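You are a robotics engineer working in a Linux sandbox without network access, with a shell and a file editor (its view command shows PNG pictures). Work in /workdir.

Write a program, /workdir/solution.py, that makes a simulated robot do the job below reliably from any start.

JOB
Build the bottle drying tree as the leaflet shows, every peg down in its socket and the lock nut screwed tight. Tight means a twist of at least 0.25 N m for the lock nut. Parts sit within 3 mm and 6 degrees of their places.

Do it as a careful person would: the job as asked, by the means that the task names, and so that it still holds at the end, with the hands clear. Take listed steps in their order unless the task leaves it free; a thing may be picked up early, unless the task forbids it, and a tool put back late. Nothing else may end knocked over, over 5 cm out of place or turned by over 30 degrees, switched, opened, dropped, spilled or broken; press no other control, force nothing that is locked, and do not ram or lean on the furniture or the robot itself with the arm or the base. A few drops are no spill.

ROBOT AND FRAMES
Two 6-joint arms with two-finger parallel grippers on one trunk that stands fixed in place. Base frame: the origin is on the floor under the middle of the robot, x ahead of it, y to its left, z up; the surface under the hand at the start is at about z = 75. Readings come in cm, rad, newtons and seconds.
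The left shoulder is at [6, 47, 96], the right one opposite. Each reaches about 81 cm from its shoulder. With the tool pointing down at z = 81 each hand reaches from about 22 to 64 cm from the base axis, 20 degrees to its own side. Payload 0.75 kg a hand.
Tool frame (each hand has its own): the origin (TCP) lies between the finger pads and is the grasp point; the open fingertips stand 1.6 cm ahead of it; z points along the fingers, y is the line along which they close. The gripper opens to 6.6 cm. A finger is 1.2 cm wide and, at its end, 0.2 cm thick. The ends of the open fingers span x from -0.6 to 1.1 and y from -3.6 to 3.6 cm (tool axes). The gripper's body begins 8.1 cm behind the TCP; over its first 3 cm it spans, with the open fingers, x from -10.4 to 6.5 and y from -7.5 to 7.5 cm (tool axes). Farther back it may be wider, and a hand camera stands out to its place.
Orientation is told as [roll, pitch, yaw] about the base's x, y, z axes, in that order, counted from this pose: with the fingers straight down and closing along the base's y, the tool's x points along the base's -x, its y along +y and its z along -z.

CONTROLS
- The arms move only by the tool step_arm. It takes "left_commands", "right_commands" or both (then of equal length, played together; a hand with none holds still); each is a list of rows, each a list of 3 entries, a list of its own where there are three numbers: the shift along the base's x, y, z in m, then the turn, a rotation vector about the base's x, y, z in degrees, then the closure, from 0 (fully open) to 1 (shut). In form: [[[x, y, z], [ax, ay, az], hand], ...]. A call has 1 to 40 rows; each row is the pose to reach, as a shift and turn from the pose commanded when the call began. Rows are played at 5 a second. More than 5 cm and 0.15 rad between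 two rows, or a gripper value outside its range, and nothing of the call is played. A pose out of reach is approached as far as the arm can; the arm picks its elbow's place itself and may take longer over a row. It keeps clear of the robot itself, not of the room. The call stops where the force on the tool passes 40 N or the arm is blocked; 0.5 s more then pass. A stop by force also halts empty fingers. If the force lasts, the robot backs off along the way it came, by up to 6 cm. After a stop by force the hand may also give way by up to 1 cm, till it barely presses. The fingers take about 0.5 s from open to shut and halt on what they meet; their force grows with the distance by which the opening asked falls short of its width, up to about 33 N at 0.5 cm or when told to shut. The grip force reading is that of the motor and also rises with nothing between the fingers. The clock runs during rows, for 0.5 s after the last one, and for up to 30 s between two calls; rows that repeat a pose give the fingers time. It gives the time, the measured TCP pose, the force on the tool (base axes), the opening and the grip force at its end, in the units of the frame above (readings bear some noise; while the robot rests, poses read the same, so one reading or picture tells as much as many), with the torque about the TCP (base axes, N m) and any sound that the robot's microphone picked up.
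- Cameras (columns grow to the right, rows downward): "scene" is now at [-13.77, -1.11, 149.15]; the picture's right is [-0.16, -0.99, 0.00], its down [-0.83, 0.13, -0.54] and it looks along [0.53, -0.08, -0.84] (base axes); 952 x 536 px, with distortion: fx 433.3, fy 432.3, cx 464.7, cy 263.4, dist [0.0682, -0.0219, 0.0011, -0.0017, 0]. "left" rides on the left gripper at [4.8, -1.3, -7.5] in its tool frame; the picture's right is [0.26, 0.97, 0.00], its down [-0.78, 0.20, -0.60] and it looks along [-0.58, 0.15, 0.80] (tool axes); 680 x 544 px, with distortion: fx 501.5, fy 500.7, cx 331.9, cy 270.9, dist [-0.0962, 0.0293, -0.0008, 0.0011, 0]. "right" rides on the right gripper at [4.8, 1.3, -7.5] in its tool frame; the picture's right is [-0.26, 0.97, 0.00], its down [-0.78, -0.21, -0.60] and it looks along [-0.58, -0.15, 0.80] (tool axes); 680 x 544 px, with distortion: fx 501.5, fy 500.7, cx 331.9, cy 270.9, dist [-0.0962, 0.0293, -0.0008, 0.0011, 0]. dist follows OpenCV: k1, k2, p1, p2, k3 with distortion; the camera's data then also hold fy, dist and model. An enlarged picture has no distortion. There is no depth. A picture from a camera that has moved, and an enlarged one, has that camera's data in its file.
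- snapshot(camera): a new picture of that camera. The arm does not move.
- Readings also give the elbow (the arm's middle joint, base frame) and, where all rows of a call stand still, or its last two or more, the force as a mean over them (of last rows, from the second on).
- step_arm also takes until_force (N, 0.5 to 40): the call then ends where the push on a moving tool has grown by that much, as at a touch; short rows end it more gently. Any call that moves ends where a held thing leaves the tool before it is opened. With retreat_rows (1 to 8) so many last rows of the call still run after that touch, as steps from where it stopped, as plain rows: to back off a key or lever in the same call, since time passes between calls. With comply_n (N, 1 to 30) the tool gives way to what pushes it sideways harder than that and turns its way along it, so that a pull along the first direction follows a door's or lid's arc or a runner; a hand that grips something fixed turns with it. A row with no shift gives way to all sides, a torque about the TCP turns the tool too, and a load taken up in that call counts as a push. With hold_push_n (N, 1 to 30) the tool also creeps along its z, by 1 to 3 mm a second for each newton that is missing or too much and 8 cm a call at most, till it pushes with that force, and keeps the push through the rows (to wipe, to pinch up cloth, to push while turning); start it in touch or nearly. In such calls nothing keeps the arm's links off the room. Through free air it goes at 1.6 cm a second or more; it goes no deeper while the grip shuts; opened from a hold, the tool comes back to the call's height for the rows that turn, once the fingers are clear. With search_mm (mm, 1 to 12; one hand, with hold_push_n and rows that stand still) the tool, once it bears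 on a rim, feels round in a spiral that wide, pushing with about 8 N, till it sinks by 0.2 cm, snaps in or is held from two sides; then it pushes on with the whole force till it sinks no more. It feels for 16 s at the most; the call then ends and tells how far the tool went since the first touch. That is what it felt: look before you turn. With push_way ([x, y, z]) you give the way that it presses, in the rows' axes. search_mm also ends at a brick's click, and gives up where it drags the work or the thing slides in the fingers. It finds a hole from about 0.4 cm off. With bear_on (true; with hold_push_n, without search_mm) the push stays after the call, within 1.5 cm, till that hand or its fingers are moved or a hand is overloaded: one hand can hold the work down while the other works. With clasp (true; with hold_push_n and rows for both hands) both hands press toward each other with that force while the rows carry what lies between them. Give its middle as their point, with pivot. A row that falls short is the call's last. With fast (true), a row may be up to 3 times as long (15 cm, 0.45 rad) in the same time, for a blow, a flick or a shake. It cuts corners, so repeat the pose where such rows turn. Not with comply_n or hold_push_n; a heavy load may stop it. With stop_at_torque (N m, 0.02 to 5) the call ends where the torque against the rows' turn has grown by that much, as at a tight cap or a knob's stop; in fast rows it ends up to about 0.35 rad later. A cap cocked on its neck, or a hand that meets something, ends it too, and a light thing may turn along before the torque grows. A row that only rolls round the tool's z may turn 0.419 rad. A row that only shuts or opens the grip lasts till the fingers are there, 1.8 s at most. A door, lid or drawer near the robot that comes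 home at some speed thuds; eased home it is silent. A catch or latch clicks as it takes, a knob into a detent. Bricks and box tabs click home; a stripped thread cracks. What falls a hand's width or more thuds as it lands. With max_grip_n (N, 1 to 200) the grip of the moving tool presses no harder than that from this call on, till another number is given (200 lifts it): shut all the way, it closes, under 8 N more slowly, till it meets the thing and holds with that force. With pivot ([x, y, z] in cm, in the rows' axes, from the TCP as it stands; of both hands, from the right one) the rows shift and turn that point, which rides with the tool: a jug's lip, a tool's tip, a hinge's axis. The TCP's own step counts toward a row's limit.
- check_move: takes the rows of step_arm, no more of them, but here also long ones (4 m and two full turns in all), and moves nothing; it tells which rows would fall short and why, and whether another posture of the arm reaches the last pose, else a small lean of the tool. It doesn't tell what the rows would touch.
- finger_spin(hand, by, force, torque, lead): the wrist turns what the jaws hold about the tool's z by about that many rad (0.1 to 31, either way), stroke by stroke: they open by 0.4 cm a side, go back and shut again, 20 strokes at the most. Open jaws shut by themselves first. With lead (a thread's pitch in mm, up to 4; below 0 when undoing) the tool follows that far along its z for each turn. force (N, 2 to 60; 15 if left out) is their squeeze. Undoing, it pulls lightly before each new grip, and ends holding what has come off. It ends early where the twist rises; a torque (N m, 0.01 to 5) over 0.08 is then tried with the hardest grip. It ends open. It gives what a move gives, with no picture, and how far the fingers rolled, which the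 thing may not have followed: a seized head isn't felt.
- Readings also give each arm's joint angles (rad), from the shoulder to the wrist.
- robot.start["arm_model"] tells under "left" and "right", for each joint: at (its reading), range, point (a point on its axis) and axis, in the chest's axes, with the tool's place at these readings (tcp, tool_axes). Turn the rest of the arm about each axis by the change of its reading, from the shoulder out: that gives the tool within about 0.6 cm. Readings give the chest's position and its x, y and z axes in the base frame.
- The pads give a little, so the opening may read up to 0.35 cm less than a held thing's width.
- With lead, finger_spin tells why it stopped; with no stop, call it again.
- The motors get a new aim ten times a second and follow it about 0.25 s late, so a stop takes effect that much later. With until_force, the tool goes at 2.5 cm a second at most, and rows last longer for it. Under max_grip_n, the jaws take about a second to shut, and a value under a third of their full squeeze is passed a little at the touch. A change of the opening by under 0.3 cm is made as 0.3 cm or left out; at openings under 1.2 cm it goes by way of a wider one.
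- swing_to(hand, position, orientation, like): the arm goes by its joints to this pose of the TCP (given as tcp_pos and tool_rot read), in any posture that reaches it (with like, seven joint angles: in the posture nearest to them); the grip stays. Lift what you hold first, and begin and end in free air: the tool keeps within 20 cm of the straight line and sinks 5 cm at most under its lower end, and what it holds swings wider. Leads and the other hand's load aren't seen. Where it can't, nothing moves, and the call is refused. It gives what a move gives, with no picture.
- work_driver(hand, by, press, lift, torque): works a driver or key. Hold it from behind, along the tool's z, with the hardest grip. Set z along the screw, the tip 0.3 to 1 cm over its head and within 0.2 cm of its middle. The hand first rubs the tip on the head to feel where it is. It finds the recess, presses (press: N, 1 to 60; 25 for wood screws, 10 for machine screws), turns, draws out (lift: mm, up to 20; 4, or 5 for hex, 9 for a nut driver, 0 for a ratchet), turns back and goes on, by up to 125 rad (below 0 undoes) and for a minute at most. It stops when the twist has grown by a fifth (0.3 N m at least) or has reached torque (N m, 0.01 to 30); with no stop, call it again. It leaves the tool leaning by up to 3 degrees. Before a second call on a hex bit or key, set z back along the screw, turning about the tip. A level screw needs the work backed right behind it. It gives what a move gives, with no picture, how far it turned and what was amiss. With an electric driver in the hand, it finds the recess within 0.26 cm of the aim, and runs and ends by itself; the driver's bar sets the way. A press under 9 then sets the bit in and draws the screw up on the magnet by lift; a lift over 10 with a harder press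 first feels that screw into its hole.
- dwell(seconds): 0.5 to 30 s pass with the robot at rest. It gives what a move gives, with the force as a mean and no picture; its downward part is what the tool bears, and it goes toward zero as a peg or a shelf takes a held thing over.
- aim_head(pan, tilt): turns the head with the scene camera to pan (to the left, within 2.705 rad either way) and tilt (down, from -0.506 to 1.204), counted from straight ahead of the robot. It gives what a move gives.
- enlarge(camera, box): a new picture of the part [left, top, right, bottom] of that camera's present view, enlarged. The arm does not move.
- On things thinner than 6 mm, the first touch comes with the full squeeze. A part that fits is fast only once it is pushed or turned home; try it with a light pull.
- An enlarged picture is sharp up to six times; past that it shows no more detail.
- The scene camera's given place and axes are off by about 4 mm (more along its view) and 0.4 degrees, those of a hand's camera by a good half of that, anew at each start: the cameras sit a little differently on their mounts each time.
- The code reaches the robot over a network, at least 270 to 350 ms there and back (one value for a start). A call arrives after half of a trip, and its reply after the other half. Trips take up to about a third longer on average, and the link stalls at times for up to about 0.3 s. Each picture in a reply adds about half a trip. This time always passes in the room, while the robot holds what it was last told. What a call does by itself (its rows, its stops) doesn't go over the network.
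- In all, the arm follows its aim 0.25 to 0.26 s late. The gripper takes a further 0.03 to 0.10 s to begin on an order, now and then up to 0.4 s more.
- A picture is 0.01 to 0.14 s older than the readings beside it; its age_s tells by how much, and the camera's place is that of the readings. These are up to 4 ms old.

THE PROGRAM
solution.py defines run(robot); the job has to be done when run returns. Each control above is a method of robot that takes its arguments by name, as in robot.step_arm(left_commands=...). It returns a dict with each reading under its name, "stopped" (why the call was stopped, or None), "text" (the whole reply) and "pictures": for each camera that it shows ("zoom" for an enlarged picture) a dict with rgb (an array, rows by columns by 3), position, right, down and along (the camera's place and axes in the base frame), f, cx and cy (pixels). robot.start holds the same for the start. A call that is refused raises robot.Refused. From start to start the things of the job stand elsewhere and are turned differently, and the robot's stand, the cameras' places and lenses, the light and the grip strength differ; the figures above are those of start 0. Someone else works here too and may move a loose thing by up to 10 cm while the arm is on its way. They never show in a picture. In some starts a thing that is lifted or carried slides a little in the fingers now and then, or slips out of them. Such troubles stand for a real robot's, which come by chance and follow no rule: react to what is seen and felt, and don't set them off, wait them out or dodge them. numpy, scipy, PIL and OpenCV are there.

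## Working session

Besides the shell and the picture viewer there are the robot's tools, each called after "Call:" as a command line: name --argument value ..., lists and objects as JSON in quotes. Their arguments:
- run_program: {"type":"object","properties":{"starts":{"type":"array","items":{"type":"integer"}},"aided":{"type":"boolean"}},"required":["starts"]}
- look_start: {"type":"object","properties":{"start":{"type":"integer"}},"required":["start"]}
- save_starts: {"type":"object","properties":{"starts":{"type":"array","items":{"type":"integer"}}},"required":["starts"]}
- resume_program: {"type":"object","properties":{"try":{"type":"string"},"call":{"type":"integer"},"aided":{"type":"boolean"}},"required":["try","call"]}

Start 0 reads:
time_s: 0.0
left_tcp_pos: [34.75, 69.03, 99.1]
left_tool_rot: [-0.023, 0.028, 0.002]
left_force: [0.1, -0.2, 0.4]
left_moment: [-0.02, 0.03, -0.01]
left_grip_width: 6.6
left_gripper_force: 0.2
left_joint angles: [-0.654, 0.058, 0.0, 1.733, 0.0, 1.388, -0.653]
left_elbow: [12.09, 51.71, 125.61]
right_tcp_pos: [30.61, -17.84, 110.22]
right_tool_rot: [-0.008, 0.007, 0.002]
right_force: [-0.4, 0.3, -0.4]
right_moment: [0.03, 0.0, 0.0]
right_grip_width: 6.6
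right_gripper_force: 0.1
right_joint angles: [0.871, 0.096, 0.0, 1.312, 0.0, 1.745, 0.867]
right_elbow: [11.72, -40.29, 125.3]
chest position: [0.01, -0.01, 96.02]
chest axes: [[1.0, 0.0, 0.0], [0.0, 1.0, 0.0], [0.0, 0.0, 1.0]]
head pan, tilt: [-0.159, 1.004]
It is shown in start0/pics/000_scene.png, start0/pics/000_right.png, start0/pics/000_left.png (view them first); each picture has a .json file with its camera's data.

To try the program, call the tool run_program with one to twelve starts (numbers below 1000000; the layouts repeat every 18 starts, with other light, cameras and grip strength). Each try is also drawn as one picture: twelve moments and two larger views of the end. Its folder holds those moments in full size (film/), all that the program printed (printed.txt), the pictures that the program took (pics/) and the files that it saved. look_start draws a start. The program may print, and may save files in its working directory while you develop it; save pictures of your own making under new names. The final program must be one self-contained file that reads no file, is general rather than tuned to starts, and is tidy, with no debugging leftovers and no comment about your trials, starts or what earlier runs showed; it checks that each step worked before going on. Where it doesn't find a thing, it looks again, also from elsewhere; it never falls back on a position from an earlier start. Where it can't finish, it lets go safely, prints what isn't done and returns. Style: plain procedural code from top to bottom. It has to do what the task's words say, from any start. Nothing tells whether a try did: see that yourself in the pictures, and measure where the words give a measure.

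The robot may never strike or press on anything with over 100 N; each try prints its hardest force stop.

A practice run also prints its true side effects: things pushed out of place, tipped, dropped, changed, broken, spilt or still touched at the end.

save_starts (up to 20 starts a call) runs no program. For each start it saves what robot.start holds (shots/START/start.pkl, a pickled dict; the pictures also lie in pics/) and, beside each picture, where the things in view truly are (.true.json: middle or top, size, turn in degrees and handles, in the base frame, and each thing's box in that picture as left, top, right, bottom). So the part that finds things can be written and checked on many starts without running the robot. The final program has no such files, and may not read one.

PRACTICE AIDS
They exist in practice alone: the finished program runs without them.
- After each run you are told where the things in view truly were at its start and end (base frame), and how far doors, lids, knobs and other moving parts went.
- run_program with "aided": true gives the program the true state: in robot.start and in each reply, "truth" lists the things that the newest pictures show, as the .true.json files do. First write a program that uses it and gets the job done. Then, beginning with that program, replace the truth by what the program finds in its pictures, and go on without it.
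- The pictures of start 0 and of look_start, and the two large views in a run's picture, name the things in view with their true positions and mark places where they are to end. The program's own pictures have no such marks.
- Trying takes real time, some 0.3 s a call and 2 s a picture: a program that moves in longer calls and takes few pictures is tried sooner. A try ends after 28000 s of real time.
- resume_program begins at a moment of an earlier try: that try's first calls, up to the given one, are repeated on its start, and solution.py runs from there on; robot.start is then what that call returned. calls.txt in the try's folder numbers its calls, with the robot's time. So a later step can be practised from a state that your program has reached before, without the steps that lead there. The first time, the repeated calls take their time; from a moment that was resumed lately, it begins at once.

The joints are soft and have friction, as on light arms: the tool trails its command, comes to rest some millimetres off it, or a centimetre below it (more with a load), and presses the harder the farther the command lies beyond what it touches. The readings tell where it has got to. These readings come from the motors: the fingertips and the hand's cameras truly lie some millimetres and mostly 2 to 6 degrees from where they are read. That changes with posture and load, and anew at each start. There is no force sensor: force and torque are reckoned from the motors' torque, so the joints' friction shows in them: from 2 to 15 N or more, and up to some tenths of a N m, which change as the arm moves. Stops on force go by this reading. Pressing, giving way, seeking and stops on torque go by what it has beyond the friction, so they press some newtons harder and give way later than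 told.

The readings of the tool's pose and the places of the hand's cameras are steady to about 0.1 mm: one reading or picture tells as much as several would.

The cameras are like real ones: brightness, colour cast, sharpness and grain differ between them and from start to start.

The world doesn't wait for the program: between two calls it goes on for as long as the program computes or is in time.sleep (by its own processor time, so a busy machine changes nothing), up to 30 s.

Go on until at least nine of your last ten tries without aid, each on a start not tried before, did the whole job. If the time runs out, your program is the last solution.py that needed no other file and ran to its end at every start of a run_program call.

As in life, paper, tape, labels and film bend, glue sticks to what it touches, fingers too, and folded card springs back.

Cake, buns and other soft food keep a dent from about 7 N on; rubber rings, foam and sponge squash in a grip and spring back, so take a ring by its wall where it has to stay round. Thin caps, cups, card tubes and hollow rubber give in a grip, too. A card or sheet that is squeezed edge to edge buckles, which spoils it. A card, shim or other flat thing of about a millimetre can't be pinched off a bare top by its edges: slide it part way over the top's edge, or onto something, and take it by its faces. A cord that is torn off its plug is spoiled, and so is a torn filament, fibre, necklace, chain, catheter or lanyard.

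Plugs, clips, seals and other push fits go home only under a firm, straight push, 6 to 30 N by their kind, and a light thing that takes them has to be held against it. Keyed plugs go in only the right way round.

```bash
cd /workdir && ls -laR . | head -50 && cat start0/pics/*.json && nproc && free -g && python3 -V
```

```text
.:
total 16
drwxr-xr-x  4 agent agent 4096 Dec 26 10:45 .
drwxr-xr-x 22 root  root  4096 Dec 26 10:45 ..
drwxr-xr-x  2 agent agent 4096 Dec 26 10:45 pics
drwxr-xr-x  3 agent agent 4096 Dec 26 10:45 start0

./pics:
total 8
drwxr-xr-x 2 agent agent 4096 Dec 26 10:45 .
drwxr-xr-x 4 agent agent 4096 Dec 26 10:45 ..

./start0:
total 12
drwxr-xr-x 3 agent agent 4096 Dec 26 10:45 .
drwxr-xr-x 4 agent agent 4096 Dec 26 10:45 ..
drwxr-xr-x 2 agent agent 4096 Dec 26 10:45 pics

./start0/pics:
total 1780
drwxr-xr-x 2 agent agent   4096 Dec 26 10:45 .
drwxr-xr-x 3 agent agent   4096 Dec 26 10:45 ..
-rw-r--r-- 1 agent agent    276 Jan  1  1970 000_left.json
-rw-r--r-- 1 agent agent 455135 Jan  1  1970 000_left.png
-rw-r--r-- 1 agent agent    278 Jan  1  1970 000_right.json
-rw-r--r-- 1 agent agent 537884 Jan  1  1970 000_right.png
-rw-r--r-- 1 agent agent    276 Jan  1  1970 000_scene.json
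-rw-r--r-- 1 agent agent 800729 Jan  1  1970 000_scene.png
{"position": [30.18, 68.02, 106.71], "right": [-0.2564, 0.9664, -0.0143], "down": [0.7924, 0.2186, 0.5694], "along": [0.5535, 0.1347, -0.8219], "f": 501.5, "cx": 331.9, "cy": 270.9, "fy": 500.7, "dist": [-0.0962, 0.0293, -0.0008, 0.0011, 0], "model": "radial", "age_s": 0.022}{"position": [25.96, -16.55, 117.66], "right": [0.2559, 0.9667, -0.0093], "down": [0.7794, -0.2005, 0.5935], "along": [0.5718, -0.1592, -0.8048], "f": 501.5, "cx": 331.9, "cy": 270.9, "fy": 500.7, "dist": [-0.0962, 0.0293, -0.0008, 0.0011, 0], "model": "radial", "age_s": 0.044}{"position": [-13.77, -1.11, 149.15], "right": [-0.1574, -0.9875, 0.0], "down": [-0.8326, 0.1327, -0.5377], "along": [0.531, -0.0846, -0.8432], "f": 433.3, "cx": 464.7, "cy": 263.4, "fy": 432.3, "dist": [0.0682, -0.0219, 0.0011, -0.0017, 0], "model": "radial", "age_s": 0.039}2
               total        used        free      shared  buff/cache   available
Mem:               3           0           3           0           0           3
Swap:              0           0           0
Python 3.13.15
```

View /workdir/start0/pics/000_scene.png

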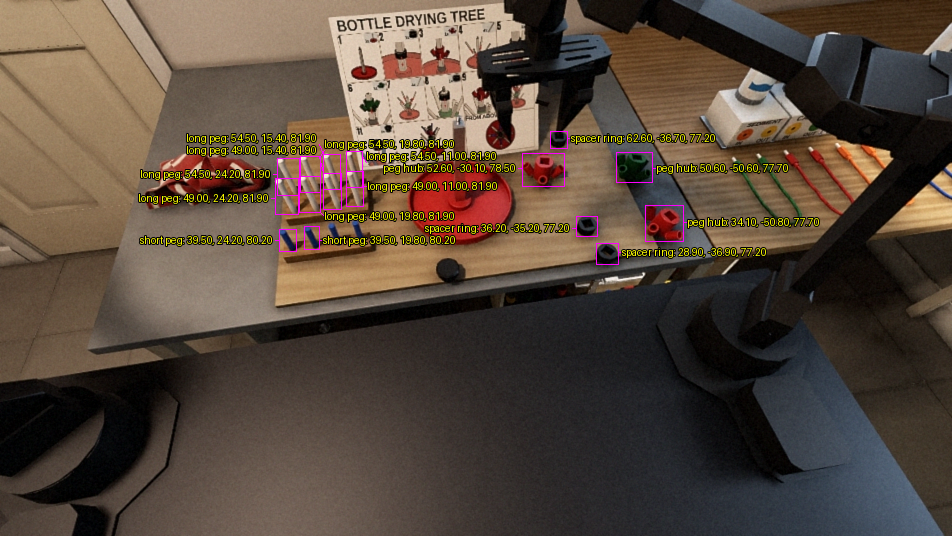

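View /workdir/start0/pics/000_right.png

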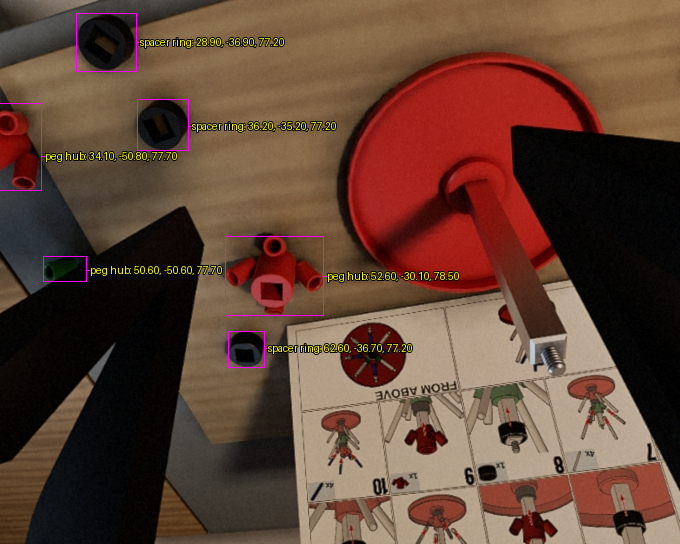

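View /workdir/start0/pics/000_left.png

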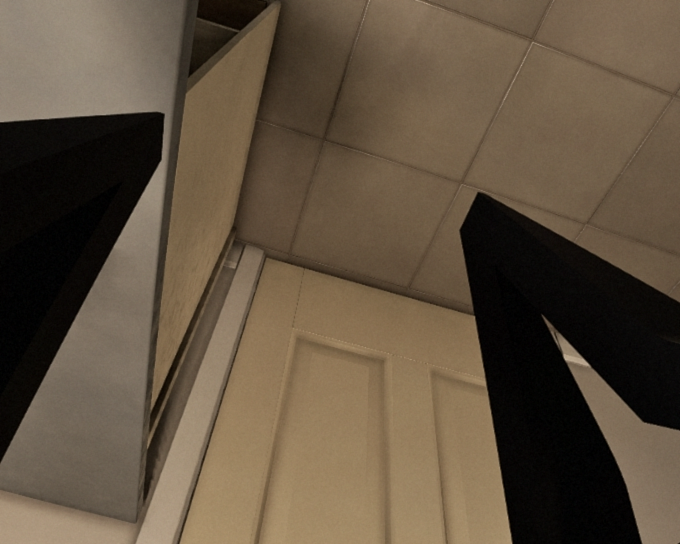

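Call:
save_starts --starts '[0,1,2,3,4,5,6,7,8,9,10,11,12,13,14,15,16,17]'

```text
shots/0: start.pkl, pics/000_scene.true.json, pics/000_right.true.json, pics/000_left.true.json
shots/1: start.pkl, pics/000_scene.true.json, pics/000_right.true.json, pics/000_left.true.json
shots/2: start.pkl, pics/000_scene.true.json, pics/000_right.true.json, pics/000_left.true.json
shots/3: start.pkl, pics/000_scene.true.json, pics/000_right.true.json, pics/000_left.true.json
shots/4: start.pkl, pics/000_scene.true.json, pics/000_right.true.json, pics/000_left.true.json
shots/5: start.pkl, pics/000_scene.true.json, pics/000_right.true.json, pics/000_left.true.json
shots/6: start.pkl, pics/000_scene.true.json, pics/000_right.true.json, pics/000_left.true.json
shots/7: start.pkl, pics/000_scene.true.json, pics/000_right.true.json, pics/000_left.true.json
shots/8: start.pkl, pics/000_scene.true.json, pics/000_right.true.json, pics/000_left.true.json
shots/9: start.pkl, pics/000_scene.true.json, pics/000_right.true.json, pics/000_left.true.json
shots/10: start.pkl, pics/000_scene.true.json, pics/000_right.true.json, pics/000_left.true.json
shots/11: start.pkl, pics/000_scene.true.json, pics/000_right.true.json, pics/000_left.true.json
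shots/12: start.pkl, pics/000_scene.true.json, pics/000_right.true.json, pics/000_left.true.json
shots/13: start.pkl, pics/000_scene.true.json, pics/000_right.true.json, pics/000_left.true.json
shots/14: start.pkl, pics/000_scene.true.json, pics/000_right.true.json, pics/000_left.true.json
shots/15: start.pkl, pics/000_scene.true.json, pics/000_right.true.json, pics/000_left.true.json
shots/16: start.pkl, pics/000_scene.true.json, pics/000_right.true.json, pics/000_left.true.json
shots/17: start.pkl, pics/000_scene.true.json, pics/000_right.true.json, pics/000_left.true.json
```

Call:
look_start --start 1

```text
time_s: 0.0
left_tcp_pos: [32.03, 15.11, 106.42]
left_tool_rot: [0.01, 0.007, 0.0]
left_force: [0.3, -1.0, 0.8]
left_moment: [0.01, 0.03, 0.0]
left_grip_width: 6.6
left_gripper_force: 0.0
left_joint angles: [0.887, 0.19, 0.0, 1.312, 0.0, 1.653, 0.885]
left_elbow: [13.31, 38.09, 124.29]
right_tcp_pos: [32.78, -13.32, 99.85]
right_tool_rot: [-0.009, 0.005, 0.003]
right_force: [-0.5, -1.3, -0.3]
right_moment: [0.0, 0.04, -0.03]
right_grip_width: 6.6
right_gripper_force: 0.0
right_joint angles: [0.899, 0.258, 0.0, 1.435, -0.002, 1.457, 0.895]
right_elbow: [14.4, -36.48, 123.49]
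chest position: [0.01, -0.0, 96.01]
chest axes: [[1.0, 0.0004, 0.0], [-0.0004, 1.0, 0.0], [0.0, 0.0, 1.0]]
head pan, tilt: [-0.356, 0.976]
pictures: runs/002_start1/pics/000_scene.png, runs/002_start1/pics/000_right.png, runs/002_start1/pics/000_left.png
```

```bash
cd /workdir && cat shots/0/pics/000_scene.true.json; echo; cat shots/0/pics/000_right.true.json; echo; python3 -c "
import pickle
d=pickle.load(open('shots/0/start.pkl','rb'))
for k,v in d.items():
    if k=='pictures':
        for c,p in v.items(): print(c,{a:(b if a!='rgb' else b.shape) for a,b in p.items()})
    else: print(k,repr(v))
"; pip list 2>/dev/null
```

```text
{"time_s": 0.0, "things": [{"name": "spacer ring", "centre": [36.2, -35.2, 77.2], "size": [3.8, 3.8, 2.0], "yaw": -86.0, "tilt": 0, "foot_top_z": [76.2, 78.2], "box": [576, 216, 597, 236]}, {"name": "peg hub", "centre": [52.6, -30.1, 78.5], "size": [9.6, 9.6, 4.6], "yaw": -17.0, "tilt": 0, "foot_top_z": [76.2, 80.8], "box": [522, 153, 564, 186]}, {"name": "long peg", "centre": [49.0, 24.2, 81.9], "size": [1.2, 1.2, 11.5], "yaw": -90.0, "tilt": 0, "foot_top_z": [76.2, 87.7], "box": [275, 178, 298, 214]}, {"name": "long peg", "centre": [49.0, 19.8, 81.9], "size": [1.2, 1.2, 11.5], "yaw": -90.0, "tilt": 0, "foot_top_z": [76.2, 87.7], "box": [299, 176, 320, 212]}, {"name": "long peg", "centre": [49.0, 15.4, 81.9], "size": [1.2, 1.2, 11.5], "yaw": -90.0, "tilt": 0, "foot_top_z": [76.2, 87.7], "box": [323, 173, 341, 209]}, {"name": "long peg", "centre": [49.0, 11.0, 81.9], "size": [1.2, 1.2, 11.5], "yaw": -90.0, "tilt": 0, "foot_top_z": [76.2, 87.7], "box": [346, 171, 363, 206]}, {"name": "spacer ring", "centre": [28.9, -36.9, 77.2], "size": [3.8, 3.8, 2.0], "yaw": -143.0, "tilt": 0, "foot_top_z": [76.2, 78.2], "box": [596, 243, 618, 264]}, {"name":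 "peg hub", "centre": [50.6, -50.6, 77.7], "size": [7.4, 7.4, 4.6], "yaw": -110.0, "tilt": 12, "foot_top_z": [74.5, 81.0], "box": [616, 152, 652, 182]}, {"name": "long peg", "centre": [54.5, 24.2, 81.9], "size": [1.2, 1.2, 11.5], "yaw": -90.0, "tilt": 0, "foot_top_z": [76.2, 87.7], "box": [277, 158, 299, 195]}, {"name": "long peg", "centre": [54.5, 19.8, 81.9], "size": [1.2, 1.2, 11.5], "yaw": -90.0, "tilt": 0, "foot_top_z": [76.2, 87.7], "box": [300, 156, 320, 192]}, {"name": "long peg", "centre": [54.5, 15.4, 81.9], "size": [1.2, 1.2, 11.5], "yaw": -90.0, "tilt": 0, "foot_top_z": [76.2, 87.7], "box": [323, 154, 340, 189]}, {"name": "long peg", "centre": [54.5, 11.0, 81.9], "size": [1.2, 1.2, 11.5], "yaw": -90.0, "tilt": 0, "foot_top_z": [76.2, 87.7], "box": [346, 151, 362, 187]}, {"name": "spacer ring", "centre": [62.6, -36.7, 77.2], "size": [3.8, 3.8, 2.0], "yaw": -103.0, "tilt": 0, "foot_top_z": [76.2, 78.2], "box": [550, 131, 567, 148]}, {"name": "peg hub", "centre": [34.1, -50.8, 77.7], "size": [9.6, 9.6, 4.6], "yaw": 116.0, "tilt": 13, "foot_top_z": [74.0, 81.4], "box": [645, 205, 683, 241]}, {"name": "short peg", "centre": [39.5, 24.2, 80.2], "size": [1.2, 1.2, 8.0], "yaw": -90.0, "tilt": 0, "foot_top_z": [76.2, 84.2], "box": [279, 229, 296, 251]}, {"name": "short peg", "centre": [39.5, 19.8, 80.2], "size": [1.2, 1.2, 8.0], "yaw": -90.0, "tilt": 0, "foot_top_z": [76.2, 84.2], "box": [304, 226, 319, 249]}]}
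{"time_s": 0.0, "things": [{"name": "spacer ring", "centre": [36.2, -35.2, 77.2], "size": [3.8, 3.8, 2.0], "yaw": -86.0, "tilt": 0, "foot_top_z": [76.2, 78.2], "box": [137, 99, 188, 150]}, {"name": "peg hub", "centre": [52.6, -30.1, 78.5], "size": [9.6, 9.6, 4.6], "yaw": -17.0, "tilt": 0, "foot_top_z": [76.2, 80.8], "box": [225, 236, 323, 315]}, {"name": "long peg", "centre": [49.0, 24.2, 81.9], "size": [1.2, 1.2, 11.5], "yaw": -90.0, "tilt": 0, "foot_top_z": [76.2, 87.7]}, {"name": "long peg", "centre": [49.0, 19.8, 81.9], "size": [1.2, 1.2, 11.5], "yaw": -90.0, "tilt": 0, "foot_top_z": [76.2, 87.7]}, {"name": "long peg", "centre": [49.0, 15.4, 81.9], "size": [1.2, 1.2, 11.5], "yaw": -90.0, "tilt": 0, "foot_top_z": [76.2, 87.7]}, {"name": "long peg", "centre": [49.0, 11.0, 81.9], "size": [1.2, 1.2, 11.5], "yaw": -90.0, "tilt": 0, "foot_top_z": [76.2, 87.7]}, {"name": "spacer ring", "centre": [28.9, -36.9, 77.2], "size": [3.8, 3.8, 2.0], "yaw": -143.0, "tilt": 0, "foot_top_z": [76.2, 78.2], "box": [76, 13, 136, 71]}, {"name": "peg hub", "centre": [50.6, -50.6, 77.7], "size": [7.4, 7.4, 4.6], "yaw": -110.0, "tilt": 12, "foot_top_z": [74.5, 81.0], "box": [43, 256, 86, 281]}, {"name": "long peg", "centre": [54.5, 24.2, 81.9], "size": [1.2, 1.2, 11.5], "yaw": -90.0, "tilt": 0, "foot_top_z": [76.2, 87.7]}, {"name": "long peg", "centre": [54.5, 19.8, 81.9], "size": [1.2, 1.2, 11.5], "yaw": -90.0, "tilt": 0, "foot_top_z": [76.2, 87.7]}, {"name": "long peg", "centre": [54.5, 15.4, 81.9], "size": [1.2, 1.2, 11.5], "yaw": -90.0, "tilt": 0, "foot_top_z": [76.2, 87.7]}, {"name": "long peg", "centre": [54.5, 11.0, 81.9], "size": [1.2, 1.2, 11.5], "yaw": -90.0, "tilt": 0, "foot_top_z": [76.2, 87.7]}, {"name": "spacer ring", "centre": [62.6, -36.7, 77.2], "size": [3.8, 3.8, 2.0], "yaw":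 -103.0, "tilt": 0, "foot_top_z": [76.2, 78.2], "box": [228, 331, 264, 367]}, {"name": "peg hub", "centre": [34.1, -50.8, 77.7], "size": [9.6, 9.6, 4.6], "yaw": 116.0, "tilt": 13, "foot_top_z": [74.0, 81.4], "box": [-23, 103, 41, 190]}, {"name": "short peg", "centre": [39.5, 24.2, 80.2], "size": [1.2, 1.2, 8.0], "yaw": -90.0, "tilt": 0, "foot_top_z": [76.2, 84.2]}, {"name": "short peg", "centre": [39.5, 19.8, 80.2], "size": [1.2, 1.2, 8.0], "yaw": -90.0, "tilt": 0, "foot_top_z": [76.2, 84.2]}]}
stopped None
text 'time_s: 0.0\nleft_tcp_pos: [34.75, 69.03, 99.1]\nleft_tool_rot: [-0.023, 0.028, 0.002]\nleft_force: [0.1, -0.2, 0.4]\nleft_moment: [-0.02, 0.03, -0.01]\nleft_grip_width: 6.6\nleft_gripper_force: 0.2\nleft_joint angles: [-0.654, 0.058, 0.0, 1.733, 0.0, 1.388, -0.653]\nleft_elbow: [12.09, 51.71, 125.61]\nright_tcp_pos: [30.61, -17.84, 110.22]\nright_tool_rot: [-0.008, 0.007, 0.002]\nright_force: [-0.4, 0.3, -0.4]\nright_moment: [0.03, 0.0, 0.0]\nright_grip_width: 6.6\nright_gripper_force: 0.1\nright_joint angles: [0.871, 0.096, 0.0, 1.312, 0.0, 1.745, 0.867]\nright_elbow: [11.72, -40.29, 125.3]\nchest position: [0.01, -0.01, 96.02]\nchest axes: [[1.0, 0.0, 0.0], [0.0, 1.0, 0.0], [0.0, 0.0, 1.0]]\nhead pan, tilt: [-0.159, 1.004]'
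time_s 0.0
left_tcp_pos [34.75, 69.03, 99.1]
left_tool_rot [-0.023, 0.028, 0.002]
left_force [0.1, -0.2, 0.4]
left_moment [-0.02, 0.03, -0.01]
left_grip_width 6.6
left_gripper_force 0.2
left_joint angles [-0.654, 0.058, 0.0, 1.733, 0.0, 1.388, -0.653]
left_elbow [12.09, 51.71, 125.61]
right_tcp_pos [30.61, -17.84, 110.22]
right_tool_rot [-0.008, 0.007, 0.002]
right_force [-0.4, 0.3, -0.4]
right_moment [0.03, 0.0, 0.0]
right_grip_width 6.6
right_gripper_force 0.1
right_joint angles [0.871, 0.096, 0.0, 1.312, 0.0, 1.745, 0.867]
right_elbow [11.72, -40.29, 125.3]
chest position [0.01, -0.01, 96.02]
chest axes [[1.0, 0.0, 0.0], [0.0, 1.0, 0.0], [0.0, 0.0, 1.0]]
head pan, tilt [-0.159, 1.004]
scene {'position': array([-13.77,  -1.11, 149.15]), 'right': array([-0.1574, -0.9875,  0.    ]), 'down': array([-0.8326,  0.1327, -0.5377]), 'along': array([ 0.531 , -0.0846, -0.8432]), 'f': 433.3, 'cx': 464.7, 'cy': 263.4, 'fy': 432.3, 'dist': array([ 0.0682, -0.0219,  0.0011, -0.0017,  0.    ]), 'model': 'radial', 'age_s': 0.039, 'rgb': (536, 952, 3)}
right {'position': array([ 25.96, -16.55, 117.66]), 'right': array([ 0.2559,  0.9667, -0.0093]), 'down': array([ 0.7794, -0.2005,  0.5935]), 'along': array([ 0.5718, -0.1592, -0.8048]), 'f': 501.5, 'cx': 331.9, 'cy': 270.9, 'fy': 500.7, 'dist': array([-0.0962,  0.0293, -0.0008,  0.0011,  0.    ]), 'model': 'radial', 'age_s': 0.044, 'rgb': (544, 680, 3)}
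left {'position': array([ 30.18,  68.02, 106.71]), 'right': array([-0.2564,  0.9664, -0.0143]), 'down': array([0.7924, 0.2186, 0.5694]), 'along': array([ 0.5535,  0.1347, -0.8219]), 'f': 501.5, 'cx': 331.9, 'cy': 270.9, 'fy': 500.7, 'dist': array([-0.0962,  0.0293, -0.0008,  0.0011,  0.    ]), 'model': 'radial', 'age_s': 0.022, 'rgb': (544, 680, 3)}
arm_model {'left': {'at': [-0.65397, 0.05794, 0.0, 1.73276, -0.00035, 1.38754, -0.65293], 'range': [[-3.05433, 3.05433], [-1.81514, 1.22173], [0.0, 0.0], [0.03491, 3.10669], [-3.05433, 3.05433], [-1.8326, 2.19911], [-3.05433, 3.05433]], 'point': [[6.0, 47.0, -4.81], [6.0, 47.0, 0.0], [6.0, 47.0, 0.0], [12.1, 51.67, 29.61], [27.59, 63.55, 25.24], [35.33, 69.49, 23.06], [35.02, 69.25, 12.59]], 'axis': [[0.0, 0.0, -1.0], [-0.6084, 0.7936, 0.0], [0.0, 0.0, 0.0], [-0.6084, 0.7936, 0.0], [-0.7745, -0.5938, 0.2181], [-0.6084, 0.7937, 0.0003], [0.0293, 0.0221, 0.9993]], 'slides': [False, False, False, False, False, False, False], 'tcp': [34.75, 69.05, 3.1], 'tool_axes': [[-0.9996, -0.0016, 0.0286], [-0.0022, 0.9998, -0.022], [-0.0285, -0.0221, -0.9994]]}, 'right': {'at': [0.87022, 0.09512, 0.0, 1.31179, 0.0, 1.7455, 0.8676], 'range': [[-3.05433, 3.05433], [-1.81514, 1.22173], [0.0, 0.0], [0.03491, 3.10669], [-3.05433, 3.05433], [-1.8326, 2.19911], [-3.05433, 3.05433]], 'point': [[6.0, -47.0, -4.8], [6.0, -47.0, 0.0], [6.0, -47.0, 0.0], [11.66, -40.29, 29.3], [24.38, -25.21, 32.56], [30.74, -17.67, 34.2], [30.67, -17.75, 23.72]], 'axis': [[0.0, 0.0, 1.0], [-0.7644, 0.6447, 0.0], [0.0, 0.0, 0.0], [-0.7644, 0.6447, 0.0], [0.6361, 0.7542, 0.1632], [-0.7644, 0.6447, 0.0001], [-0.0069, -0.0081, -0.9999]], 'slides': [False, False, False, False, False, False, False], 'tcp': [30.61, -17.83, 14.22], 'tool_axes': [[-1.0, -0.0017, 0.0062], [-0.0018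, 1.0, -0.0081], [-0.0061, -0.0081, -0.9999]]}}
```

```bash
cd /workdir && mkdir -p w && python3 -c "
from PIL import Image
for g in range(3):
    im=Image.new('RGB',(952*2,400*3))
    for i in range(6):
        a=Image.open(f'shots/{g*6+i}/pics/000_scene.png').crop((0,0,952,400))
        im.paste(a,((i%2)*952,(i//2)*400))
    im.save(f'w/sheet{g}.png')
"
```

```text
(no output)
```

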